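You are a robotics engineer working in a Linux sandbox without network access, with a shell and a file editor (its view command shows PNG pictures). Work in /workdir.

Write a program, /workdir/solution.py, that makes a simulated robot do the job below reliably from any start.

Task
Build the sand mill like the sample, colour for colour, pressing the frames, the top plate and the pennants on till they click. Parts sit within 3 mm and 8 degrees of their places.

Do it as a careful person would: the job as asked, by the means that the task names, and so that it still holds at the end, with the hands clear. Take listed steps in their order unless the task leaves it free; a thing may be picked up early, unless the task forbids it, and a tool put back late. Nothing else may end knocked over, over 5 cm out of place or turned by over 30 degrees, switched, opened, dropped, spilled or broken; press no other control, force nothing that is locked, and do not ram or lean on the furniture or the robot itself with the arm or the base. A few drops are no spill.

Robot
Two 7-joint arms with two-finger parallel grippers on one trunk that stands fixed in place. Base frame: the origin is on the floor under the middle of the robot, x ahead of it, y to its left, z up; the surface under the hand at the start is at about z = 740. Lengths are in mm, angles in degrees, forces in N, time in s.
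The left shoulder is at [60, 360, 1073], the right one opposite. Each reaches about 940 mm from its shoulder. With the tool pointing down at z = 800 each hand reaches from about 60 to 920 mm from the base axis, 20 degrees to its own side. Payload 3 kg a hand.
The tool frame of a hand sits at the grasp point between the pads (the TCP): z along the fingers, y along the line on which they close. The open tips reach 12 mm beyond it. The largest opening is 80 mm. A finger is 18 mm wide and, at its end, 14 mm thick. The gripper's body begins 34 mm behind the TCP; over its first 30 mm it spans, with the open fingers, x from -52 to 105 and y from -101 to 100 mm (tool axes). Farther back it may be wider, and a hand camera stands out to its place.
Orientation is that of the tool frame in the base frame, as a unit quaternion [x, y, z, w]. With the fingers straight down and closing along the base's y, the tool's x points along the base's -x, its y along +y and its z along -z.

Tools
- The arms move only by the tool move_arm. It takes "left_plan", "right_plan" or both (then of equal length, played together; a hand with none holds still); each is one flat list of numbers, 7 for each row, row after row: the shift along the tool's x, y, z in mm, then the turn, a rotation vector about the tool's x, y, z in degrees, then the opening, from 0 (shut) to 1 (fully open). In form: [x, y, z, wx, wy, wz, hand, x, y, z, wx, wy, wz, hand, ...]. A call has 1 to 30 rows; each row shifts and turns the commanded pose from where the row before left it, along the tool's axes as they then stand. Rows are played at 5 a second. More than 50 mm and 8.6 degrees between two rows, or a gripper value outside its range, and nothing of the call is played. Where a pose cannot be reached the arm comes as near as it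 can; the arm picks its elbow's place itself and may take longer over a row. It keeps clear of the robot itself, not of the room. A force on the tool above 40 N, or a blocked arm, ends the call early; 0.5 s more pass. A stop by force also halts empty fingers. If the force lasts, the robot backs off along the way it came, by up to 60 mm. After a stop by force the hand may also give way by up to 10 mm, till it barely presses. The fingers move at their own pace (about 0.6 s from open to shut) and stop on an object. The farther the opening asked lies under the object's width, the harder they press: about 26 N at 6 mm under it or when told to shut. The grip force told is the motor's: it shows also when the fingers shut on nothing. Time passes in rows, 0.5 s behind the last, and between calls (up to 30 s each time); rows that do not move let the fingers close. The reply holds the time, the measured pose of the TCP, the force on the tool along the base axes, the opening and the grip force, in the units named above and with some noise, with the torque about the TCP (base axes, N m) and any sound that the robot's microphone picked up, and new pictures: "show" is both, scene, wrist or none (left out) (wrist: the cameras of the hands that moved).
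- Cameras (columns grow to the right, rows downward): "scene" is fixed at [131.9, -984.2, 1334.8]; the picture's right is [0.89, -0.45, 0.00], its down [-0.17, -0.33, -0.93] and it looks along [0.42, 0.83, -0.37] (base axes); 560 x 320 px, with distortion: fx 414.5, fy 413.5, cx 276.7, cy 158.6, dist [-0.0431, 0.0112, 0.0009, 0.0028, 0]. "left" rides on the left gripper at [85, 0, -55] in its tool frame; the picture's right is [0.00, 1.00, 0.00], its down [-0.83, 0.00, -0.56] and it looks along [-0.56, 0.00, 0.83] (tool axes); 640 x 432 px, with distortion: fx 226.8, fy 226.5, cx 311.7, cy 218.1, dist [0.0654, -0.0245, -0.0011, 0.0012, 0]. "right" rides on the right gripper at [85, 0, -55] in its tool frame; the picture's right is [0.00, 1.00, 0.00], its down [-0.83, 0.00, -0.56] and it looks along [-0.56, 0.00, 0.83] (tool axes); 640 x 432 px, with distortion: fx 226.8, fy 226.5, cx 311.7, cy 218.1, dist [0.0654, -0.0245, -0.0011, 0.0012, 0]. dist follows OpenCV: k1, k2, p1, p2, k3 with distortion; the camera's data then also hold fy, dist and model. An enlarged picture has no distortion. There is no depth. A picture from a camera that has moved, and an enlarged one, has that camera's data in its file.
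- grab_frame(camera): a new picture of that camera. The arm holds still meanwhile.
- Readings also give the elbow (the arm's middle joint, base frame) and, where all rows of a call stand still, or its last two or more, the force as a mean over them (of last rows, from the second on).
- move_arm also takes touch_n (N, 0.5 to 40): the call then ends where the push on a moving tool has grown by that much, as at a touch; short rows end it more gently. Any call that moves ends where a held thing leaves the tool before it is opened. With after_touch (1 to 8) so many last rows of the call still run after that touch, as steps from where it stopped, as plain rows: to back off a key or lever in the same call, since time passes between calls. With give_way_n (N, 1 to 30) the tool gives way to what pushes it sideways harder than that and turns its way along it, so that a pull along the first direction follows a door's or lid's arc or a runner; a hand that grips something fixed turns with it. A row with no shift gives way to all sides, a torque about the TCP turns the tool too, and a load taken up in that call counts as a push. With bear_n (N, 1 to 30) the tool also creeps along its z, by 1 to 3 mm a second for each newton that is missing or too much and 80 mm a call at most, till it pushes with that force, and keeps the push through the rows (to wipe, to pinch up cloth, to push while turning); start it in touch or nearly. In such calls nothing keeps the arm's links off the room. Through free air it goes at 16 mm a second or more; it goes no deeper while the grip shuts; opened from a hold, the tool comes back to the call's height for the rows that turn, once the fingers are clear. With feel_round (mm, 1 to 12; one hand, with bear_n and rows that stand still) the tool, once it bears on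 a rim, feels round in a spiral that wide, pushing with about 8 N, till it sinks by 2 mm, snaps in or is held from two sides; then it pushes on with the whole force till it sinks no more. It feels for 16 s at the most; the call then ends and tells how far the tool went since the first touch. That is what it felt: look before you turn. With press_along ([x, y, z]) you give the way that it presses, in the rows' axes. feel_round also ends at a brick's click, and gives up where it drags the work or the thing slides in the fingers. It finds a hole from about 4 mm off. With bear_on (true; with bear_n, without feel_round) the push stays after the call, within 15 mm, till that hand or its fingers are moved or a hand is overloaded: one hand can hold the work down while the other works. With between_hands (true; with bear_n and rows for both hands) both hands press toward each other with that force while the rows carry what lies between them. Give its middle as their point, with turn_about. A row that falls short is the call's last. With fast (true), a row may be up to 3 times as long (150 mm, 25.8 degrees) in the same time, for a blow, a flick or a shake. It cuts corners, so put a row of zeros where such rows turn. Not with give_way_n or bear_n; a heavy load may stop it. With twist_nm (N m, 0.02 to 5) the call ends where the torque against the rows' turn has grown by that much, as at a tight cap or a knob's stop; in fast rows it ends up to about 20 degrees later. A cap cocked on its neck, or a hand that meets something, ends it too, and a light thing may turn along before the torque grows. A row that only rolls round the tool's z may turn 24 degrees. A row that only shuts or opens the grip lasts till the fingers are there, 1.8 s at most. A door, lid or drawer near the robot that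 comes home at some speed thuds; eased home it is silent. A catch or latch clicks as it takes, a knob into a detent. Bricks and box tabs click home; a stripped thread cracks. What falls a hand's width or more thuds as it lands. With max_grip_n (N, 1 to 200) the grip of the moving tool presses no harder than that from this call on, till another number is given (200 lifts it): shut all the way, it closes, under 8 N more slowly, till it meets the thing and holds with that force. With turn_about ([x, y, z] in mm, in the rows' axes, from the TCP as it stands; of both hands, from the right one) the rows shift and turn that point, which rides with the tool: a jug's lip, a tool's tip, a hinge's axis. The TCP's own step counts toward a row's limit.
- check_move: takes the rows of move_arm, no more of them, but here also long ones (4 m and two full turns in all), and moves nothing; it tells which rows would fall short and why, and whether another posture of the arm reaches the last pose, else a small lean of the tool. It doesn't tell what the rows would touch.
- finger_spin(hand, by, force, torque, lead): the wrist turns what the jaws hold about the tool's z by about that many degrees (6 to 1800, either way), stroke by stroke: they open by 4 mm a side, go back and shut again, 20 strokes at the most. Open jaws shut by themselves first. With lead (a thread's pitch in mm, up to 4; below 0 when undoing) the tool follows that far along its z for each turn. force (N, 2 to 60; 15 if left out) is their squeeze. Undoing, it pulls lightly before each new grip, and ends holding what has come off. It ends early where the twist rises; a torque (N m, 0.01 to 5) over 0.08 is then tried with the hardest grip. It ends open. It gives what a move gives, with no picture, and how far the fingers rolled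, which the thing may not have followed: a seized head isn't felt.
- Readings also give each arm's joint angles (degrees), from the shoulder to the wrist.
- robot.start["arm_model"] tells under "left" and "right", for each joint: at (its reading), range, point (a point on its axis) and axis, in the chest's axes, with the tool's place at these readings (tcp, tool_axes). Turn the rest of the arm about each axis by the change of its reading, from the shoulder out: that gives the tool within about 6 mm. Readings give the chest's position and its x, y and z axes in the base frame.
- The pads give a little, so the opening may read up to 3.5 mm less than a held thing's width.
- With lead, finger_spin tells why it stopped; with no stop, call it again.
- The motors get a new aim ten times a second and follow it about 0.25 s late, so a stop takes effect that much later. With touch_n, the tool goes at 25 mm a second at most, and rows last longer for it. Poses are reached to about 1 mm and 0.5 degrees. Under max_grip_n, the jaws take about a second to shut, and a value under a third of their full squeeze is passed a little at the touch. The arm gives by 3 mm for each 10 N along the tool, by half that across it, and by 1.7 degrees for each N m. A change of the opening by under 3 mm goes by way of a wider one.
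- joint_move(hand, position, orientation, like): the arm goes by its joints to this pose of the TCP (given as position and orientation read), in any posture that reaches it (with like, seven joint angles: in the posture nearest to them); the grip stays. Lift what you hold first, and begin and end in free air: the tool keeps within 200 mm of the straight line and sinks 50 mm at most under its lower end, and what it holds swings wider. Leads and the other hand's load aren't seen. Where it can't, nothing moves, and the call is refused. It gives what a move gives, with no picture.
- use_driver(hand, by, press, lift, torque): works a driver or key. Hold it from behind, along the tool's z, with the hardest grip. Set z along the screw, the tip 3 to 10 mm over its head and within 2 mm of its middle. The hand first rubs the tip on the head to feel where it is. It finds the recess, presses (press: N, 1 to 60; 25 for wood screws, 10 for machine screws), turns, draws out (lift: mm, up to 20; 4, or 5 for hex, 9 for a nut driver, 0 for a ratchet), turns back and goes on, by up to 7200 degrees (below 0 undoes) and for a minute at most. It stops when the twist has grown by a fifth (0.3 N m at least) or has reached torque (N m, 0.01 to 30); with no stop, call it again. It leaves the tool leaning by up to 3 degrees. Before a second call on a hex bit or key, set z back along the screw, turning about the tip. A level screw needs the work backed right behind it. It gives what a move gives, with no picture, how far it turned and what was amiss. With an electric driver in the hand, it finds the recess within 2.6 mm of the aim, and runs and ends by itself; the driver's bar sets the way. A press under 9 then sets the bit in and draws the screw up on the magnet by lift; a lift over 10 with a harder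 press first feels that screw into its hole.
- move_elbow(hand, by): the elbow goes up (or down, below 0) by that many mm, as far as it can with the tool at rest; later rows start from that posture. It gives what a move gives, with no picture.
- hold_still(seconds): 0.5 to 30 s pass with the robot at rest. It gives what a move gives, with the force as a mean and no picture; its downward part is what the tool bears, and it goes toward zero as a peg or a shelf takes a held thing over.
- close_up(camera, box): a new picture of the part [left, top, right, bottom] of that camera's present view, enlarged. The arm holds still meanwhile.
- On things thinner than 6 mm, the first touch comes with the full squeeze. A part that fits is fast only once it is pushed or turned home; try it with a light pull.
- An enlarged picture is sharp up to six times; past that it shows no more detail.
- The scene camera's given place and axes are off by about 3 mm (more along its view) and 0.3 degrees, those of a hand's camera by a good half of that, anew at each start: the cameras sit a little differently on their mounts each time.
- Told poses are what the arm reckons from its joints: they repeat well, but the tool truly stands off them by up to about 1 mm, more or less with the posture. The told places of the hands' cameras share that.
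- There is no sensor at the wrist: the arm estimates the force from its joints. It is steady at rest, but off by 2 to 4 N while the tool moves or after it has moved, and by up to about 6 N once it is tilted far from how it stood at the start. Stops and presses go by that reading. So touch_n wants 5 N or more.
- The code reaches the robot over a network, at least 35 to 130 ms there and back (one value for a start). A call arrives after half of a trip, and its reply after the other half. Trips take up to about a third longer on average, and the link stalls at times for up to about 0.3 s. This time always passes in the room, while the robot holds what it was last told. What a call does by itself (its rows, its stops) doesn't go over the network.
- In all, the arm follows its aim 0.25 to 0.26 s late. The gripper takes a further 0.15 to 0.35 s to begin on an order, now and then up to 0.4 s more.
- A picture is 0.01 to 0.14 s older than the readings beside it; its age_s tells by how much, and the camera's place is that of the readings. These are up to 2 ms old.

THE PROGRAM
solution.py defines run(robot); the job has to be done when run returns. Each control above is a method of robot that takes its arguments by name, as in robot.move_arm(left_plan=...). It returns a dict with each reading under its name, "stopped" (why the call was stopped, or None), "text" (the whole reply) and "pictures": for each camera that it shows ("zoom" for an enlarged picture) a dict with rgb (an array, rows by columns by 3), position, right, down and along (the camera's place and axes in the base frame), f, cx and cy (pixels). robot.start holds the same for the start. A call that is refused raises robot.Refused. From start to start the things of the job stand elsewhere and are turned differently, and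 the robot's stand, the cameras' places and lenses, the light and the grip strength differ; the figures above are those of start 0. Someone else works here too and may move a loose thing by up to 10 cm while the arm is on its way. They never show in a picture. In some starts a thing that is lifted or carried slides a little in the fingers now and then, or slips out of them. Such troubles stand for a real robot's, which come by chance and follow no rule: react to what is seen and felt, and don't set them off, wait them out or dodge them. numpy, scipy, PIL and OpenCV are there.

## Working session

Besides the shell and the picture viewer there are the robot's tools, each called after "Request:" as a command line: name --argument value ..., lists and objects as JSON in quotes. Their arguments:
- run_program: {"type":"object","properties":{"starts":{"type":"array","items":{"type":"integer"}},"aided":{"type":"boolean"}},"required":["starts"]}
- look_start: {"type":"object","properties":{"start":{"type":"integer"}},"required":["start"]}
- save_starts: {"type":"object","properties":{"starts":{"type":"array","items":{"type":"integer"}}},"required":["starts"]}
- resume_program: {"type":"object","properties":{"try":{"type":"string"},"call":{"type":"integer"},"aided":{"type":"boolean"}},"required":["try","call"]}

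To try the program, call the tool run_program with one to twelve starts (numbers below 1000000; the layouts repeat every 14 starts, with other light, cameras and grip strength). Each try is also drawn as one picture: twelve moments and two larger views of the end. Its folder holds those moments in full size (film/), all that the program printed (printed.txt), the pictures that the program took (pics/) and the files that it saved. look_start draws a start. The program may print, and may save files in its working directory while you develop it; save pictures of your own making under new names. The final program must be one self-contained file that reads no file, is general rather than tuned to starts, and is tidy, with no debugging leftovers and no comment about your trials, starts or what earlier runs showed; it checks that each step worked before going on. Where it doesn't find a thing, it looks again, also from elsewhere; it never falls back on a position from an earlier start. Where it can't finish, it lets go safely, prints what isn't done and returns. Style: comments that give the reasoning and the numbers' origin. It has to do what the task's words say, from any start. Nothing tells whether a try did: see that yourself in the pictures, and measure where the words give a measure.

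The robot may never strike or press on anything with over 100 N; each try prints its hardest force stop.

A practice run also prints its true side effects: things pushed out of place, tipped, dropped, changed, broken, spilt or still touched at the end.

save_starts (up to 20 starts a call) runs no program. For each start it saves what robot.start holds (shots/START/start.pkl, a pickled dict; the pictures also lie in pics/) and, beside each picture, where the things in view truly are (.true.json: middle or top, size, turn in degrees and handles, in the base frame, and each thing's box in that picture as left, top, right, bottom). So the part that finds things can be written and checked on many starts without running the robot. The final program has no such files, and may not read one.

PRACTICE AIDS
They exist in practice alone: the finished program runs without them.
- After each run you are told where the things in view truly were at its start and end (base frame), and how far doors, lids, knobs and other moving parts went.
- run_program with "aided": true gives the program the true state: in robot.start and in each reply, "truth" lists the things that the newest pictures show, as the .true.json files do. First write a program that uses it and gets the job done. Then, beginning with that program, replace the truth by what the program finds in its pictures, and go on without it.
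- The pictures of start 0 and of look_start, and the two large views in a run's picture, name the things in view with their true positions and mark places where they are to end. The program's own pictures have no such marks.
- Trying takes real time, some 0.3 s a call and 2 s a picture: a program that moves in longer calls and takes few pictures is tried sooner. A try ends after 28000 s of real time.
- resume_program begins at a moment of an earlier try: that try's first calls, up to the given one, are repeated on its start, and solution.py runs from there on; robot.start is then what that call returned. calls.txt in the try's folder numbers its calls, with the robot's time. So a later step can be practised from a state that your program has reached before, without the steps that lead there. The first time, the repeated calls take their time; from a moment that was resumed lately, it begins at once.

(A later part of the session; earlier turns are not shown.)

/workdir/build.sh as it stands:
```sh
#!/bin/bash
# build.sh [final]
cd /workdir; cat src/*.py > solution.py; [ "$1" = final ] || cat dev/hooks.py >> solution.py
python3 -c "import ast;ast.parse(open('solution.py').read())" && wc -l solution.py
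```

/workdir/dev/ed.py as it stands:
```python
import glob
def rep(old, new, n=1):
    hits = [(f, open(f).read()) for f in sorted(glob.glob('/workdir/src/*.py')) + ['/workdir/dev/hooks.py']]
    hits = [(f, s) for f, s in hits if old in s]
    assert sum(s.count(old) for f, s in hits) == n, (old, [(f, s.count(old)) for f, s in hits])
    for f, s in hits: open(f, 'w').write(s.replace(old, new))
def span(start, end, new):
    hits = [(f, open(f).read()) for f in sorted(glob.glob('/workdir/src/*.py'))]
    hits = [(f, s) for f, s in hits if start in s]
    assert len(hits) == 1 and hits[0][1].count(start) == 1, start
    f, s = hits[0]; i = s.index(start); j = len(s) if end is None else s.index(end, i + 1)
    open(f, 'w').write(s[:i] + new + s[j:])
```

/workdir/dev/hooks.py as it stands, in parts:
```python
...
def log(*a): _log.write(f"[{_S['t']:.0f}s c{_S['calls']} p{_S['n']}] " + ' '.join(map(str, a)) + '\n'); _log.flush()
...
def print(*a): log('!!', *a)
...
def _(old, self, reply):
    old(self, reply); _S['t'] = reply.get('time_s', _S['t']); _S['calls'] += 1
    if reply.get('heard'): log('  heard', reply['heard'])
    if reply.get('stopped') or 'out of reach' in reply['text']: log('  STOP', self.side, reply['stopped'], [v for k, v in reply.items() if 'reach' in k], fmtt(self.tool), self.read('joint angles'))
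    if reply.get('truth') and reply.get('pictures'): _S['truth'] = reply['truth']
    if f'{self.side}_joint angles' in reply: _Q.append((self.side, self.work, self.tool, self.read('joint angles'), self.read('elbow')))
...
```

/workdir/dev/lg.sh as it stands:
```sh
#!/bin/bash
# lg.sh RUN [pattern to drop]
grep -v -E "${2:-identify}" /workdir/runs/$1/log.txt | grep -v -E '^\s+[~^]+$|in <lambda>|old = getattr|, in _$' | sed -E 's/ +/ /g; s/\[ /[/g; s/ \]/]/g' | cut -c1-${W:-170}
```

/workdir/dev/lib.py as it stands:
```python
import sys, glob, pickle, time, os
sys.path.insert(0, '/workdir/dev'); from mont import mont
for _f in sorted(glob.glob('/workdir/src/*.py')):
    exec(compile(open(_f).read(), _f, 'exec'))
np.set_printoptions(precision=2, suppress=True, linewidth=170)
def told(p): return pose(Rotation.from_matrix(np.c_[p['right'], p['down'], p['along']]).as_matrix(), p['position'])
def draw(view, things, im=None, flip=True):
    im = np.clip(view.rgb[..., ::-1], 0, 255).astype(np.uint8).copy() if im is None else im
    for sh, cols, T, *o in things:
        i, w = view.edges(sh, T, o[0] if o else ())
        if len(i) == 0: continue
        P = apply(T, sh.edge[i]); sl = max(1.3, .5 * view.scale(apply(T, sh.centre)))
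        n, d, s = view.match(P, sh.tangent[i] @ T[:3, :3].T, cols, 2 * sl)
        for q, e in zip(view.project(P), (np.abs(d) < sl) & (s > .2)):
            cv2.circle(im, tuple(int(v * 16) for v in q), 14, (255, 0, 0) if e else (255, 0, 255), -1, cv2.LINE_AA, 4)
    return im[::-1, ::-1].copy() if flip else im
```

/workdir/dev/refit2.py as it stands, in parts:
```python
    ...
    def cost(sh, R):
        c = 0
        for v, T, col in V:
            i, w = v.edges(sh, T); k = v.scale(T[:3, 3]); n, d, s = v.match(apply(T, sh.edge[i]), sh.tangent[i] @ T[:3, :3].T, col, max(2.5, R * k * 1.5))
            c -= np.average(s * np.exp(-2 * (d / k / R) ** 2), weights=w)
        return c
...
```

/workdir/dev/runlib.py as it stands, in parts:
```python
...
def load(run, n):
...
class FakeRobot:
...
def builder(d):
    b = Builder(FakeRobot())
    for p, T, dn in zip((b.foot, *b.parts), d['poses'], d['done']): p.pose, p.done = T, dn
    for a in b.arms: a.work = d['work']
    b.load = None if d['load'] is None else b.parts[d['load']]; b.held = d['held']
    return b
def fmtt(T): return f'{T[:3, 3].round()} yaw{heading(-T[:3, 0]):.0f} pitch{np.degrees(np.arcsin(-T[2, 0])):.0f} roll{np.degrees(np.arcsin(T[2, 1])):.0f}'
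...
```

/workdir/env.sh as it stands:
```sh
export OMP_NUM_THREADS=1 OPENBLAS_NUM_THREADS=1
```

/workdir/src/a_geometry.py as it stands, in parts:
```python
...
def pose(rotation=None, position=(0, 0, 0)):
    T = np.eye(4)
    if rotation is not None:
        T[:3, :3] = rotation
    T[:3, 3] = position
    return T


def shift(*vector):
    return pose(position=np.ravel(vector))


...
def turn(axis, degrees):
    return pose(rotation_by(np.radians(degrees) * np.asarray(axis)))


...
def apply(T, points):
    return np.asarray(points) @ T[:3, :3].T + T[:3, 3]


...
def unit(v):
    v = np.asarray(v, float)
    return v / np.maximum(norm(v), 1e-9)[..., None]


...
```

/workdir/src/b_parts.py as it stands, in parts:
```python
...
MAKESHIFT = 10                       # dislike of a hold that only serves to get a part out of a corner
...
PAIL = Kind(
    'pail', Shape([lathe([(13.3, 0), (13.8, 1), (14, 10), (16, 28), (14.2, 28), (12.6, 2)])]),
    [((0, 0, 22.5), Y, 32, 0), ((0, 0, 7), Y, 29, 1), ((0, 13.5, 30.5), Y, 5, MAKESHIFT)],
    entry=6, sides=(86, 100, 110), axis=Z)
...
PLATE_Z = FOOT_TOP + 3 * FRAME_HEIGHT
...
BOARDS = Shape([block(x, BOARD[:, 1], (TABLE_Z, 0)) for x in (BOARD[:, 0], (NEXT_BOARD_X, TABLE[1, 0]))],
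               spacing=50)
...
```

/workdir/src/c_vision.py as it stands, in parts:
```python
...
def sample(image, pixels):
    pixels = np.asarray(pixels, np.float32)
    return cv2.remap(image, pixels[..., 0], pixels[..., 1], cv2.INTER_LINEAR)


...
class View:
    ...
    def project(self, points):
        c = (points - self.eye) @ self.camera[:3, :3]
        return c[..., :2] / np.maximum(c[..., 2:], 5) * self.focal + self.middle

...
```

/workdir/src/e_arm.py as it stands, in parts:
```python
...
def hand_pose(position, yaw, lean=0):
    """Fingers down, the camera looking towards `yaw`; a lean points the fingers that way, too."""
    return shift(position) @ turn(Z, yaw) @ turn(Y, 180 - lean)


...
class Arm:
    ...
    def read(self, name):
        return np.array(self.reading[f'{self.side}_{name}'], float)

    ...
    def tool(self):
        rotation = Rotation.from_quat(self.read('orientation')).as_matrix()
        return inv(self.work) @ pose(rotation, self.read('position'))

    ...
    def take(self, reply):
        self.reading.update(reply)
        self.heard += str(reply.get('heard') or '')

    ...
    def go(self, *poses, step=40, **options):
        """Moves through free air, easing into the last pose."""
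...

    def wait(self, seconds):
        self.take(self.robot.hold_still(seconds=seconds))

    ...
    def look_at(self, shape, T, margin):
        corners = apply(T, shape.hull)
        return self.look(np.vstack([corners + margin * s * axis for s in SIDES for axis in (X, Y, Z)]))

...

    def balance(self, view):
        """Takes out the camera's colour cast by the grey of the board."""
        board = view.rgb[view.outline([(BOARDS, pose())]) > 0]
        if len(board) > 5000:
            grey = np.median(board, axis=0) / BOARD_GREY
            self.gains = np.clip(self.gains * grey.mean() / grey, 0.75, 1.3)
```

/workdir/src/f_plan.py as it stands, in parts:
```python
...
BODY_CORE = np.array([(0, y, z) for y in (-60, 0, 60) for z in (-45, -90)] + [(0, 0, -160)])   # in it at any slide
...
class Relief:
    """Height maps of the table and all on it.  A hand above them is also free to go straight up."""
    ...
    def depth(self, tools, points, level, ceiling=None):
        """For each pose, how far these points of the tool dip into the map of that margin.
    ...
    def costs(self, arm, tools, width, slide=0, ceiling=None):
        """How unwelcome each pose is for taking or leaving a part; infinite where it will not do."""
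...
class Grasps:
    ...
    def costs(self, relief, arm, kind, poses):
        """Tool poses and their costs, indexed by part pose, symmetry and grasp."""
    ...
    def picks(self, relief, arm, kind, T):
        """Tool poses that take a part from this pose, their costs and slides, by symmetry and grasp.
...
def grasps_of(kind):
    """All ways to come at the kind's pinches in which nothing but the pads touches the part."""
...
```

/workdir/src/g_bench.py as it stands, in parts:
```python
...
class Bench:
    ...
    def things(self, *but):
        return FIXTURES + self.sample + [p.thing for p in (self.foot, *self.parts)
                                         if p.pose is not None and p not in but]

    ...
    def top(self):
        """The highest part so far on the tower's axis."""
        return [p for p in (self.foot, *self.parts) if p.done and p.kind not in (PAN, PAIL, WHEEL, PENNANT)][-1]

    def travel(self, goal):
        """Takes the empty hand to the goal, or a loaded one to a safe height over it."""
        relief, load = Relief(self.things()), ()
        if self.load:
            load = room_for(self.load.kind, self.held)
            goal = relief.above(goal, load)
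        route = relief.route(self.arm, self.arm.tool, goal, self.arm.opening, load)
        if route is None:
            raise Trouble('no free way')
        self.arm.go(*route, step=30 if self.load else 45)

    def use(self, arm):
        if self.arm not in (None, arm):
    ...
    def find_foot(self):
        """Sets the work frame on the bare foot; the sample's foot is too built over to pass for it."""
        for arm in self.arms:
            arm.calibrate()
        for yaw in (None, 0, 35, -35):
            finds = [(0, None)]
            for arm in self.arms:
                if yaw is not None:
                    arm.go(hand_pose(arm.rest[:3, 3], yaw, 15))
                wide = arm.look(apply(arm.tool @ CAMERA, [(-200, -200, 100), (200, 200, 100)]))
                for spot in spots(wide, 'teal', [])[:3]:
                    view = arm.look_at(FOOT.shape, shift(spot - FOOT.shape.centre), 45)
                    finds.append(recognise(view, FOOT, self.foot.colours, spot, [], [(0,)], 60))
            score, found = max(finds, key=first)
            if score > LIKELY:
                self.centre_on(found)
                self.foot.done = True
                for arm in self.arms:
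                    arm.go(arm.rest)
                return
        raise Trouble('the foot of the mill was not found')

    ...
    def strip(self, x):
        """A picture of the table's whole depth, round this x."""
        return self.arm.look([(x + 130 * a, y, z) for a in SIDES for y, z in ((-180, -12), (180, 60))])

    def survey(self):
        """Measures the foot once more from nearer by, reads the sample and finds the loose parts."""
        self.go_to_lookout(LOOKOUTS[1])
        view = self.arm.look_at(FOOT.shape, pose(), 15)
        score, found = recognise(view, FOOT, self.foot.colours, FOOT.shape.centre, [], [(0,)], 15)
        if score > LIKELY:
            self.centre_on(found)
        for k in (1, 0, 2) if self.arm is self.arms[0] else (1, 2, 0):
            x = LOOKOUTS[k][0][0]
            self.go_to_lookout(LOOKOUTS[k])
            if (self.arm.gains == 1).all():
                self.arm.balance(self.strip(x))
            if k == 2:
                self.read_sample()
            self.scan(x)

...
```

View /tmp/show.png

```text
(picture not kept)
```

```bash
cd /workdir && . ./env.sh; cat > /tmp/t.py <<'E'
exec(open('/workdir/dev/runlib.py').read())
for s in range(6):
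    print(s, np.unique([np.round(pickle.load(open(f,'rb'))['gains'],2) for f in sorted(glob.glob(f'runs/023_start{s}/v*.pkl'))[35:]],axis=0).tolist())
v,d=load('023_start2',130); p=d['parts'][6]; o=d['things'](p)
px=v.project(apply(p.pose,np.array([(0,-17,-5.),(0,-15,8),(19.5,-17,0)])))
print(cv2.cvtColor(sample(v.rgb,px[None])/255,cv2.COLOR_RGB2HSV))
v,d=load('023_start5',41); b=builder(d); pail=b.parts[1]
rel=Relief(b.things(pail)); arm=b.arms[1]
T=hand_pose((69,160,-12+30.5),105,20)@shift(0,13.5,-3.5)
print(rel.depth(T[None],BODY_CORE,0,PLATE_Z),[rel.costs(arm,(T@turn(X,10)@shift(0,s,0))[None],5,s,130) for s in (19,27,34)])
T=hand_pose((69,160,-12+30.5),90,35)@shift(0,13.5,-3.5)
print(rel.depth(T[None],BODY_CORE,0,PLATE_Z),[rel.costs(arm,(T@turn(X,r)@shift(0,s,0))[None],5,s,130) for r in (0,10) for s in (27,34)])
E
python3 /tmp/t.py; W=260 dev/lg.sh 023_start1 'identify' | grep -B7 -A9 "orange wheel: out of"
```

```text
0 [[0.97, 1.0, 1.03], [0.98, 0.99, 1.03]]
1 [[0.99, 0.99, 1.02], [1.0, 1.0, 1.0]]
2 [[0.97, 0.98, 1.05], [1.0, 1.0, 1.0]]
3 [[0.98, 0.98, 1.03], [1.0, 1.0, 1.0]]
4 [[0.99, 1.0, 1.02], [1.0, 1.0, 1.0]]
5 [[1.0, 1.0, 1.0], [1.05, 0.99, 0.96]]
[[[140.97   0.68   0.54]
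  [338.58   0.47   0.26]
  [142.23   0.65   0.59]]]
[-63.93] [array([inf]), array([inf]), array([inf])]
[-1.] [array([inf]), array([30.7]), array([inf]), array([inf])]
[297s c259 p66] check green frame [0.3 -0.4 1.2] [0.1 -0. 0.2] s0.78
[314s c271 p66] heard snap
[314s c271 p66] press green frame right [-19. 2. 198.] yaw117 pitch0 roll0 calls 7 z199.4/lag0.6/F[-1 0 0] z198.3/lag0.2/F[-2 0 0]
[322s c274 p66] MOVE orange wheel ASIDE left cost 10.2 w36 s0 [-116. 3. 22.] yaw0 pitch10 roll-0 -> [-241. 98. 21.] yaw120 pitch10 roll-0
[329s c276 p67] measure orange wheel [-128.5 2.6 18.] y0.4 t1.7 moved[-0.6 -0. -0.] s0.80 err[-0.6 0.6 0.]
[336s c282 p68] held d [-0.4 -0.2 -0.1] [-0.1 0.3 -0.8] gap 34.5 s0.69 err[-0.5 -0.5 -1.]
[341s c283 p68] STOP left None ['row 18 (row 18: joint 1 at its end (1 is at the shoulder); short by 4.0 mm and 4.0 degrees)'] [-238. 95. 64.] yaw116 pitch10 roll0 [163.4 -94.7 -91.5 60.6 -103. 83.3 70.3]
[341s c283 p68] !! orange wheel: out of reach
[346s c286 p68] STOP left None ['row 3 (row 3: joint 1 at its end (1 is at the shoulder); short by 20.0 mm and 2.0 degrees)'] [-230. 92. 110.] yaw117 pitch10 roll0 [163.6 -90.3 -91.3 61.6 -99.2 86. 71.9]
[347s c287 p68] STOP left None ['row 1 (row 1: joint 1 at its end (1 is at the shoulder); short by 19.0 mm and 1.0 degrees)'] [-230. 92. 110.] yaw117 pitch10 roll0 [163.6 -90.3 -91.3 61.6 -99.3 86. 71.9]
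[350s c288 p68] STOP left None ['row 11 (row 11: joint 1 at its end (1 is at the shoulder); short by 11.0 mm and 2.0 degrees)'] [-116. 4. 229.] yaw86 pitch10 roll-0 [163.7 -76.3 -91.6 76.2 -84.6 86.1 56.2]
[354s c290 p69] held d [0. -0. 0.] [0. 0. 0.1] gap 34.5 s0.75 err[-0.6 0.1 -1.1]
[360s c296 p70] measure orange wheel [-185.7 87.9 17.5] y59.8 t27.2 moved[7.8 -0.1 -5.1] s0.83 err[-0.3 -0.7 -0.5]
[366s c299 p71] STOP left None ['row 4 (row 4: joint 1 at its end (1 is at the shoulder); short by 15.0 mm and 0.0 degrees)'] [-50. -114. 285.] yaw90 pitch9 roll-0 [163.6 -65.5 -90.3 89.5 -74.2 87.1 72.9]
[376s c304 p73] check white pan [0. 1.2 -0.1] [-0.3 -0.5 -0.7] s0.92
[376s c305 p74] check purple pail [0.5 1.4 0.7] [-0.5 0.7 -0.] s0.80
[376s c306 p75] check yellow wheel [-0.2 0.2 0.3] [-0. 0.1 -0.1] s0.83
```

```bash
cd /workdir && . ./env.sh; cat > dev/joints.py <<'E'
exec(open('/workdir/dev/runlib.py').read())
def swivel(side, W, T, e):
    sh = np.array([60, 360 * (1 if side == 'left' else -1), 1073.]); B = W @ T
    w = B[:3, 3] - 207 * B[:3, 2]; back = unit((sh - w) * (1, 1, 0)); w = w + 88 * unit(back - B[:3, 2] * (back @ B[:3, 2]))
    o = unit(w - sh); up = unit(Z - o * o[2]); d = e - sh
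    return np.degrees(np.arctan2(d @ np.cross(up, o), d @ up))
if __name__ == '__main__':
  for f in sorted(sum([glob.glob(f'/workdir/runs/{a}*/joints.pkl') for a in sys.argv[1:]], [])):
    Q = pickle.load(open(f, 'rb')); out = f.split('/')[-2]
    for side in ('left', 'right'):
        R = [q for q in Q if q[0] == side]
        if not R: continue
        q = np.array([r[3] for r in R]); s = np.array([swivel(r[0], r[1], r[2], r[4]) for r in R])
        out += f' | {side[0]} q1 {q[:,0].min():.0f}..{q[:,0].max():.0f} q3 {q[:,2].min():.0f}..{q[:,2].max():.0f} sw {s.min():.0f}..{s.max():.0f}'
    print(out)
E
python3 dev/joints.py 021 023; cat > /tmp/t.py <<'E'
__name__='x'
exec(open('/workdir/dev/joints.py').read())
Q=pickle.load(open('runs/023_start1/joints.pkl','rb')); last=None
for k,(s,W,T,q,e) in enumerate(Q):
    if s=='left' and k<290 and (last is None or np.abs(q-last)[:3].max()>12): print(k,(W@T)[:3,3].round(),fmtt(T).split(']')[1],q.round(),e.round(),round(swivel(s,W,T,e))); last=q
print(FakeRobot().start['arm_model']['left']['range'])
E
python3 /tmp/t.py
```

```text
021_start10 | l q1 -33..29 q3 0..54 sw -41..50 | r q1 6..45 q3 -15..2 sw -20..7
021_start11 | l q1 -24..33 q3 -3..55 sw -20..44 | r q1 -32..31 q3 -0..48 sw -42..32
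021_start8 | l q1 -133..21 q3 3..150 sw -34..61 | r q1 -118..16 q3 -9..144 sw -80..-11
023_start0 | l q1 -5..150 q3 -112..25 sw -40..57 | r q1 4..164 q3 -111..13 sw -60..35
023_start1 | l q1 14..164 q3 -108..1 sw -18..94 | r q1 -9..36 q3 -17..27 sw -23..7
023_start2 | l q1 -14..140 q3 -148..47 sw -65..39 | r q1 -19..47 q3 -12..43 sw -32..15
023_start3 | l q1 -12..23 q3 -1..38 sw -17..28 | r q1 -28..31 q3 1..51 sw -45..33
023_start4 | l q1 -20..48 q3 -7..38 sw -25..32 | r q1 -23..33 q3 -7..42 sw -24..29
023_start5 | l q1 -5..35 q3 -1..40 sw -9..33 | r q1 -8..75 q3 -45..29 sw -46..24
0 [ 270.  342. 1079.]  yaw90 pitch0 roll-0 [ 14. -71.  -7. 168.  -7.  82.  12.] [-201.  434. 1254.] 9
167 [822. 144. 835.]  yaw52 pitch20 roll0 [ 16.  53.  -0.  78.  15.  31. -35.] [ 351.  279. 1197.] -3
173 [ 702. -100.  968.]  yaw90 pitch20 roll-0 [ 54.  44. -23.  77.   4.  45.  36.] [ 247.  157. 1248.] -16
184 [ 272.  344. 1076.]  yaw90 pitch0 roll-0 [ 37. -77. -26. 167. -25.  88.  31.] [-150.  565. 1216.] 36
197 [715.  -3. 811.]  yaw0 pitch10 roll-0 [ 164.  -87. -103.   73.  -77.   71.  -36.] [ 386.  371. 1070.] 81
215 [ 607.   71. 1036.]  yaw90 pitch8 roll0 [139. -62. -86. 107. -70.  82.  67.] [ 323.  477. 1228.] 67
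216 [ 600.  -69. 1037.]  yaw90 pitch9 roll-0 [164. -66. -90.  90. -74.  87.  73.] [ 359.  362. 1204.] 71
217 [ 271.  343. 1078.]  yaw90 pitch0 roll-0 [ 58. -88. -36. 165. -37. 100.  49.] [ -66.  652. 1149.] 59
221 [791.  71. 810.]  yaw60 pitch-1 roll0 [ 29.  67. -15.  51.  15.  64. -14.] [ 351.  221. 1121.] -16
227 [714. -87. 992.]  yaw-0 pitch0 roll15 [ 42.  43. -10.  70.  -2.  54. -53.] [ 273.  184. 1248.] -7
248 [ 272.  345. 1079.]  yaw90 pitch0 roll-0 [ 21. -72. -14. 168. -13.  83.  18.] [-189.  479. 1249.] 18
[[-164.0, 164.0], [-99.0, 99.0], [-164.0, 164.0], [6.0, 174.0], [-164.0, 164.0], [-33.0, 179.0], [-209.0, 119.0]]
```

```bash
cd /workdir && . ./env.sh; cat > /tmp/t.py <<'E'
__name__='x'
exec(open('/workdir/dev/joints.py').read())
ok=[]
for f in sorted(glob.glob('runs/0[12]*/joints.pkl')):
  Q=pickle.load(open(f,'rb'))
  for side in ('left','right'):
    R=[q for q in Q if q[0]==side and len(q)==5]
    for a,b in zip(R,R[1:]):
        d=lambda r:f"{(r[1]@r[2])[:3,3].round()} {fmtt(r[2]).split(']')[1]} {r[3][:3].round()} sw{swivel(r[0],r[1],r[2],r[4]):.0f}"
        if abs(a[3][0])<90<=abs(b[3][0]): print(f[5:16],side[0],d(a),'->',d(b))
        elif a[3][1]<-55 and b[3][1]>-20: ok.append((side[0],round(swivel(a[0],a[1],a[2],a[4]))))
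for s in 'lr': print(s,sorted(v for k,v in ok if k==s))
E
python3 /tmp/t.py | sed -E 's/ +/ /g; s/\. / /g'
```

```text
011_start2/ r [605 -38 803.] yaw98 pitch45 roll-7 [ 86 60 -59.] sw42 -> [605 -39 788.] yaw98 pitch48 roll-6 [ 90 68 -62.] sw50
011_start2/ r [605 -40 782.] yaw98 pitch48 roll-7 [ 90 68 -61.] sw50 -> [604 -39 782.] yaw98 pitch48 roll-6 [ 90 69 -61.] sw51
013_start10 l [797 186 830.] yaw180 pitch37 roll-0 [ 32 71 -23.] sw-16 -> [318 327 860.] yaw97 pitch1 roll3 [133 80 -90.] sw-80
013_start8/ l [313 323 837.] yaw82 pitch-0 roll-0 [-50 -72 93.] sw-76 -> [782 31 838.] yaw-5 pitch20 roll0 [-128 -82 108.] sw-70
013_start8/ l [603 -15 791.] yaw91 pitch68 roll-0 [-76 -98 120.] sw-86 -> [605 -63 822.] yaw96 pitch37 roll-3 [-121 -60 163.] sw-22
021_start8/ l [ 708 57 1043.] yaw-0 pitch-0 roll0 [-14 47 59.] sw44 -> [ 269 341 1080.] yaw90 pitch-0 roll0 [-133 81 150.] sw45
021_start8/ r [715 37 815.] yaw-149 pitch-28 roll2 [ 9 84 70.] sw-68 -> [ 269 -340 1080.] yaw90 pitch0 roll-0 [-118 90 144.] sw-62
021_start8/ r [ 713 101 1018.] yaw106 pitch9 roll-1 [ 6 69 75.] sw-69 -> [ 269 -341 1078.] yaw90 pitch-0 roll0 [-118 92 142.] sw-65
023_start0/ l [ 656 221 1035.] yaw90 pitch8 roll-0 [ 73 19 -64.] sw-19 -> [ 636 36 1041.] yaw90 pitch30 roll0 [ 95 27 -67.] sw-27
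023_start0/ l [ 271 344 1078.] yaw90 pitch0 roll-0 [ 51 -84 -33.] sw51 -> [ 656 220 1036.] yaw90 pitch8 roll0 [ 125 -33 -102.] sw36
023_start0/ r [ 271 -344 1080.] yaw90 pitch0 roll0 [ 50 -83 -32.] sw-49 -> [ 657 -161 1035.] yaw90 pitch7 roll-0 [ 138 -29 -111.] sw-30
023_start0/ r [ 268 -341 1078.] yaw90 pitch-0 roll0 [ 58 -89 -36.] sw-60 -> [ 658 -161 1037.] yaw90 pitch8 roll0 [132 -45 -98.] sw-48
023_start0/ r [ 270 -341 1080.] yaw90 pitch0 roll-0 [ 58 -88 -36.] sw-59 -> [ 658 -163 1035.] yaw90 pitch7 roll-0 [132 -44 -98.] sw-48
023_start1/ l [ 272 344 1076.] yaw90 pitch0 roll-0 [ 37 -77 -26.] sw36 -> [715 -3 811.] yaw0 pitch10 roll-0 [ 164 -87 -103.] sw81
023_start2/ l [565 40 952.] yaw90 pitch0 roll-0 [ 87 30 -59.] sw-28 -> [ 270 342 1081.] yaw90 pitch0 roll0 [ 139 84 -148.] sw-51
023_start2/ l [735 152 980.] yaw40 pitch10 roll-0 [ 65 50 -66.] sw-48 -> [ 626 -81 1052.] yaw100 pitch15 roll-0 [ 93 60 -82.] sw-65
l [-34, -34, -31, -28, -17, -17, -9, -8, -6, -6, -4, -4, -4, -2, -1, -1, 0, 0, 1, 1, 1, 1, 2, 2, 2, 5, 8, 9, 11, 15, 18, 29, 30, 41, 57, 59]
r [-39, -19, -18, -14, -11, -10, -9, -3, -3, -3, -3, -3, -1, -1, 0, 0, 0, 0, 1, 1, 1, 1, 1, 1, 1, 1, 1, 1, 1, 3, 4, 6, 8, 8, 9, 12, 13, 15, 15, 23, 32, 33]
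```

```bash
cd /workdir && . ./env.sh; cat > /tmp/body.py <<'E'
def body(b):
    a = b.arms[0]; robot = a.robot
    def up(a, by=200):
        log('before', a.side, a.read('joint angles'), a.read('elbow'), a.tool[:3, 3])
        try:
            r = robot.move_elbow(hand=a.side, by=by); a.take(r); log('after', a.read('joint angles'), a.read('elbow'), a.tool[:3, 3], r['stopped'], repr(r['text'][:200]), repr(r['text'][-100:]))
        except robot.Refused as e: log('refused', e)
    up(a); up(b.arms[1])
    b.load = None
    b.travel(a.rest); up(a); up(a)
    b.travel(hand_pose((-116, 3, 260), 0, 10)); up(a)
    b.travel(hand_pose((-10, -60, 290), 150, 20)); up(a)
    b.travel(a.rest); up(a)
    raise SystemError
E
dev/rbuild.sh 023_start1 67 left /tmp/body.py; grep -n close_up runs/023_start1/calls.txt | sed -n 67p
```

```text
276:276 328.9 s close_up
```

Request:
resume_program --try "023_start1" --call 276

```text
start 1: the program ran to its end; ended at 357 s after 11 calls; force stops 0; side effects: none; picture: runs/025_start1/film.png
truly, at the start (base frame, mm): white catch pan middle [580.0, -147.0, 757.0], turned -99.0 degrees; purple pail middle [648.0, -171.0, 766.0], turned 89.0 degrees; yellow mill wheel middle [717.0, 108.0, 770.0], turned -90.0 degrees; pink mill wheel middle [601.0, 127.0, 770.0], turned 113.0 degrees; orange mill wheel middle [717.0, 8.0, 770.0], turned -90.0 degrees; yellow hopper middle [654.0, -354.0, 772.0], turned -88.0 degrees; green sieve middle [682.0, -257.0, 760.0], turned -90.0 degrees; blue frame middle [843.0, 17.0, 781.0], turned -64.0 degrees; red frame middle [814.0, -153.0, 781.0], turned 103.0 degrees; green frame middle [834.0, 134.0, 781.0], turned -129.0 degrees; white top plate middle [621.0, 16.0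, 761.0], turned 31.0 degrees; red pennant middle [589.0, -264.0, 782.0], turned -151.0 degrees; red pennant middle [571.0, -364.0, 770.0], turned 157.0 degrees; sample mill middle [793.0, -311.0, 878.0], turned -90.0 degrees; teal mill foot middle [715.0, -121.0, 767.0], turned -90.0 degrees; mill work board middle [718.0, -120.0, 751.0], turned -90.0 degrees
truly, at the end (base frame, mm): white catch pan middle [715.0, -100.0, 765.0], turned -90.0 degrees; purple pail middle [716.0, -164.0, 771.0], turned 88.0 degrees; yellow mill wheel middle [715.0, -100.0, 805.0], turned -90.0 degrees; pink mill wheel middle [715.0, -100.0, 857.0], turned 90.0 degrees; orange mill wheel middle [717.0, 8.0, 770.0], turned -90.0 degrees; yellow hopper middle [654.0, -354.0, 772.0], turned -88.0 degrees; green sieve middle [682.0, -257.0, 760.0], turned -90.0 degrees; blue frame middle [715.0, -100.0, 805.0], turned -90.0 degrees; red frame middle [715.0, -100.0, 857.0], turned 90.0 degrees; green frame middle [715.0, -100.0, 909.0], turned -90.0 degrees; white top plate middle [621.0, 16.0, 761.0], turned 31.0 degrees; red pennant middle [589.0, -264.0, 782.0], turned -151.0 degrees; red pennant middle [571.0, -364.0, 770.0], turned 157.0 degrees
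```

```bash
cd /workdir && W=420 dev/lg.sh 025_start1 'File|\^' | head -24
```

```text
[0s c0 p0] foot mounts [-0.8 1. 0.9] [1.4 2.2 2.]
[0s c0 p0] before left [163.8 -87.3 -102.7 73.2 -77.4 70.8 -35.8] [386.1 370.9 1070.] [-117.1 0.4 59.4]
[330s c1 p0] STOP left None ['row 1'] [-117. 0. 59.] yaw0 pitch10 roll-0 [163.8 -87.3 -102.7 73.2 -77.4 70.7 -35.8]
[330s c1 p0] after [163.8 -87.3 -102.7 73.2 -77.4 70.7 -35.8] [386.1 370.9 1070.] [-117. 0.4 59.4] None 'time_s: 329.8\nleft_position: [715.4, -2.8, 811.4]\nleft_orientation: [0.706, 0.703, -0.064, 0.059]\nleft_ft_force: [-1.6, -1.0, -0.3]\nleft_wrist_torque: [0.02, -0.19, 0.1]\nleft_finger_gap: 49.9\nleft_gri' '\nchest position: [-0.1, 0.1, 1072.9]\nchest axes: [[1.0, 0.0, 0.0], [0.0, 1.0, 0.0], [0.0, 0.0, 1.0]]'
[330s c1 p0] before right [3.8 -70.1 0.8 168.3 0.7 81.8 3.6] [-209.1 -376.8 1258.1] [225.8 -442.4 326.4]
[331s c2 p0] STOP right None ['row 1'] [226. -442. 326.] yaw91 pitch-0 roll0 [3.8 -70.1 0.8 168.3 0.7 81.8 3.6]
[331s c2 p0] after [3.8 -70.1 0.8 168.3 0.7 81.8 3.6] [-209.1 -376.8 1258.1] [225.9 -442.4 326.4] None 'time_s: 330.7\nleft_position: [715.4, -2.8, 811.4]\nleft_orientation: [0.706, 0.703, -0.064, 0.059]\nleft_ft_force: [-1.2, -0.8, -1.0]\nleft_wrist_torque: [0.01, -0.15, 0.11]\nleft_finger_gap: 49.9\nleft_gr' '\nchest position: [-0.1, 0.1, 1072.9]\nchest axes: [[1.0, 0.0, 0.0], [0.0, 1.0, 0.0], [0.0, 0.0, 1.0]]'
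[336s c3 p0] before left [57.3 -88.4 -36. 165. -36.6 100.2 48.8] [-69. 650. 1147.9] [-459.6 -447.7 325.1]
[338s c4 p0] STOP left None ['row 1'] [-459. -448. 326.] yaw91 pitch-0 roll-0 [12.9 -70.8 -6.7 168.4 -6.1 82.3 11.7]
[338s c4 p0] after [12.9 -70.8 -6.7 168.4 -6.1 82.3 11.7] [-201.9 430.2 1254.2] [-458.7 -448. 325.7] None 'time_s: 338.0\nleft_position: [269.2, 341.8, 1077.7]\nleft_orientation: [-0.002, 1.0, -0.003, 0.0]\nleft_ft_force: [-0.6, 0.3, 0.3]\nleft_wrist_torque: [-0.08, -0.02, 0.11]\nleft_finger_gap: 49.9\nleft_grip' ', -0.1, 1072.9]\nchest axes: [[1.0, 0.0001, 0.0001], [-0.0001, 1.0, 0.0002], [-0.0001, -0.0002, 1.0]]'
[338s c4 p0] before left [12.9 -70.8 -6.7 168.4 -6.1 82.3 11.7] [-201.9 430.2 1254.2] [-458.7 -448. 325.7]
[339s c5 p0] STOP left None ['row 1'] [-459. -448. 326.] yaw91 pitch-0 roll-0 [12.9 -70.8 -6.8 168.4 -6.2 82.2 11.7]
[339s c5 p0] after [12.9 -70.8 -6.8 168.4 -6.2 82.2 11.7] [-201.9 430.2 1254.2] [-459.1 -447.8 325.5] None 'time_s: 338.9\nleft_position: [269.4, 342.2, 1077.5]\nleft_orientation: [-0.002, 1.0, -0.003, 0.0]\nleft_ft_force: [0.1, 0.1, -0.3]\nleft_wrist_torque: [-0.06, 0.11, 0.13]\nleft_finger_gap: 49.9\nleft_gripp' '\nchest position: [-0.1, 0.1, 1072.9]\nchest axes: [[1.0, 0.0, 0.0], [0.0, 1.0, 0.0], [0.0, 0.0, 1.0]]'
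[344s c6 p0] before left [33.4 38.5 -8.7 72.7 15.8 65.7 -70.4] [283.9 226.9 1269.] [-112.2 0.2 258.4]
[344s c7 p0] STOP left None ['row 1'] [-112. 0. 258.] yaw-1 pitch10 roll-0 [33.4 38.4 -8.8 73. 15.9 65.5 -70.4]
[344s c7 p0] after [33.4 38.4 -8.8 73. 15.9 65.5 -70.4] [284.1 227.1 1270.1] [-112.4 0.1 258.3] None 'time_s: 344.5\nleft_position: [715.0, -7.4, 1010.3]\nleft_orientation: [0.71, 0.699, -0.062, 0.06]\nleft_ft_force: [-0.6, 0.6, -0.1]\nleft_wrist_torque: [-0.15, 0.08, 0.09]\nleft_finger_gap: 49.9\nleft_grip' '\nchest position: [-0.1, 0.1, 1072.9]\nchest axes: [[1.0, 0.0, 0.0], [0.0, 1.0, 0.0], [0.0, 0.0, 1.0]]'
[350s c8 p0] before left [62.3 53.6 -39.3 50.6 10.8 85.4 94.7] [242. 125. 1208.9] [-9.6 -60.5 289.9]
[351s c9 p0] STOP left None ['row 1'] [-9. -60. 290.] yaw150 pitch20 roll0 [59.8 52.4 -33.7 50.3 6.2 85.1 96.2]
[351s c9 p0] after [59.8 52.4 -33.7 50.3 6.2 85.1 96.2] [246.8 130.9 1211.] [-9.3 -59.7 290.1] None 'time_s: 350.9\nleft_position: [654.6, -110.1, 1042.1]\nleft_orientation: [-0.491, 0.854, 0.087, 0.151]\nleft_ft_force: [0.4, -0.6, -2.3]\nleft_wrist_torque: [0.0, 0.06, 0.13]\nleft_finger_gap: 49.9\nleft_gr' 'osition: [-0.1, -0.0, 1072.9]\nchest axes: [[1.0, 0.0, 0.0], [0.0, 1.0, 0.0001], [0.0, -0.0001, 1.0]]'
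[356s c10 p0] before left [45.3 -80.5 -29.9 166. -29.6 92.6 38.5] [-122. 602.2 1196.1] [-460.1 -446.2 326.6]
[357s c11 p0] STOP left None ['row 1'] [-460. -446. 328.] yaw90 pitch0 roll0 [18.8 -71. -11.2 167.7 -10.8 83.1 16.5]
[357s c11 p0] after [18.8 -71. -11.2 167.7 -10.8 83.1 16.5] [-192.9 463. 1252.] [-459.6 -446.1 327.7] None 'time_s: 356.9\nleft_position: [271.1, 342.7, 1079.7]\nleft_orientation: [-0.001, 1.0, 0.002, 0.0]\nleft_ft_force: [-0.7, -0.7, -0.3]\nleft_wrist_torque: [-0.03, 0.08, 0.11]\nleft_finger_gap: 49.9\nleft_grip' ', -0.2, 1072.9]\nchest axes: [[1.0, 0.0001, 0.0001], [-0.0001, 1.0, 0.0002], [-0.0001, -0.0002, 1.0]]'
[357s c11 p0] CRASH Traceback (most recent call last):
 try: _run(robot)
```

```bash
cd /workdir && . ./env.sh; python3 - <<'E'
exec(open('dev/ed.py').read())
rep("((0, 13.5, 30.5), Y, 5, MAKESHIFT)", "((0, 13, 30.5), Y, 5, MAKESHIFT)")
rep("""    def wait(self, seconds):""", '''    def raise_elbow(self):
        """The elbow drifts aside from move to move, but the room for the arm is reckoned with it on top."""
        outward = apply(self.work @ self.tool, -207 * Z) - self.shoulder_in_base
        if abs((self.read('elbow') - self.shoulder_in_base) @ unit(np.cross(outward, Z))) > 80:
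            self.take(self.robot.move_elbow(hand=self.side, by=200))
            self.aim = self.tool

    def wait(self, seconds):''')
rep("""        self.arm.go(*route, step=30 if self.load else 45)
""", """        self.arm.go(*route, step=30 if self.load else 45)
        self.arm.raise_elbow()
""")
rep("""                    arm.go(arm.rest)
                return""", """                    arm.go(arm.rest)
                    arm.balance()
                return""")
rep("""            if (self.arm.gains == 1).all():
                self.arm.balance(self.strip(x))
""", "")
rep("""    def balance(self, view):
        \"\"\"Takes out the camera's colour cast by the grey of the board.\"\"\"
""", """    def balance(self):
        \"\"\"Takes out the camera's colour cast by the grey of the board.\"\"\"
        view = self.look_at(BOARDS, pose(), 0)
""")
rep("""or 'out of reach' in reply['text']: log""", """or 'joint' in str([v for k, v in reply.items() if 'reach' in k]) or 'short by' in reply['text']: log""")
E
./build.sh; cat > /tmp/t.py <<'E'
exec(open('/workdir/dev/runlib.py').read())
import time
g=grasps_of(PAIL); print([int(round(np.degrees(np.arctan2(-T[2,0],-T[2,2])))) for T,d in zip(g.tools,g.dislikes) if d==MAKESHIFT])
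v,d=load('023_start5',41); b=builder(d); pail=b.parts[1]
rel=Relief(b.things(pail)); arm=b.arms[1]
for xy in [(69,156),(69,160),(71,162),(75,149),(82,155)]:
    t=time.time(); tools,cost,sl=g.picks(rel,arm,PAIL,shift(*xy,-12)); cost+=g.dislikes; i=np.unravel_index(cost.argmin(),cost.shape)
    print(xy,round(cost[i],1),sl[i],g.widths[i[1]],fmtt(tools[i]),round(time.time()-t,1))
E
python3 /tmp/t.py
```

```text
2193 solution.py
[50, 40, 20, 10, 0, -10, -20, -40, -50, 50, 40, 20, 10, 0, -10, -20, -40, -50]
(69, 156) 36.7 27.0 5 [ 31. 146.  17.] yaw105 pitch20 roll-9 0.4
(69, 160) inf 0.0 32 [ 69. 160.   7.] yaw-180 pitch0 roll0 0.4
(71, 162) inf 0.0 32 [ 71. 162.   7.] yaw-180 pitch0 roll0 0.4
(75, 149) 36.2 27.0 5 [ 36. 144.  17.] yaw98 pitch20 roll-9 0.4
(82, 155) inf 0.0 32 [ 82. 155.   7.] yaw-180 pitch0 roll0 0.3
```

```bash
cd /workdir && . ./env.sh; python3 - <<'E'
exec(open('dev/ed.py').read())
rep("((0, 13, 30.5), Y, 5, MAKESHIFT)", "((0, 12.5, 31.5), Y, 5, MAKESHIFT)")
E
./build.sh; python3 /tmp/t.py
```

```text
2193 solution.py
[50, 40, 30, 20, 10, 0, -10, -20, -30, -40, -50, 50, 40, 30, 20, 10, 0, -10, -20, -30, -40, -50]
(69, 156) 33.5 19.0 5 [ 38. 152.  20.] yaw98 pitch30 roll-9 0.3
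(69, 160) 59.7 27.0 5 [ 31. 150.  18.] yaw105 pitch25 roll-9 0.3
(71, 162) 61.3 34.0 5 [ 26. 151.  17.] yaw105 pitch30 roll-9 0.3
(75, 149) 32.8 19.0 5 [ 44. 149.  20.] yaw90 pitch25 roll-9 0.3
(82, 155) 62.6 34.0 5 [ 36. 151.  17.] yaw97 pitch30 roll-9 0.3
```

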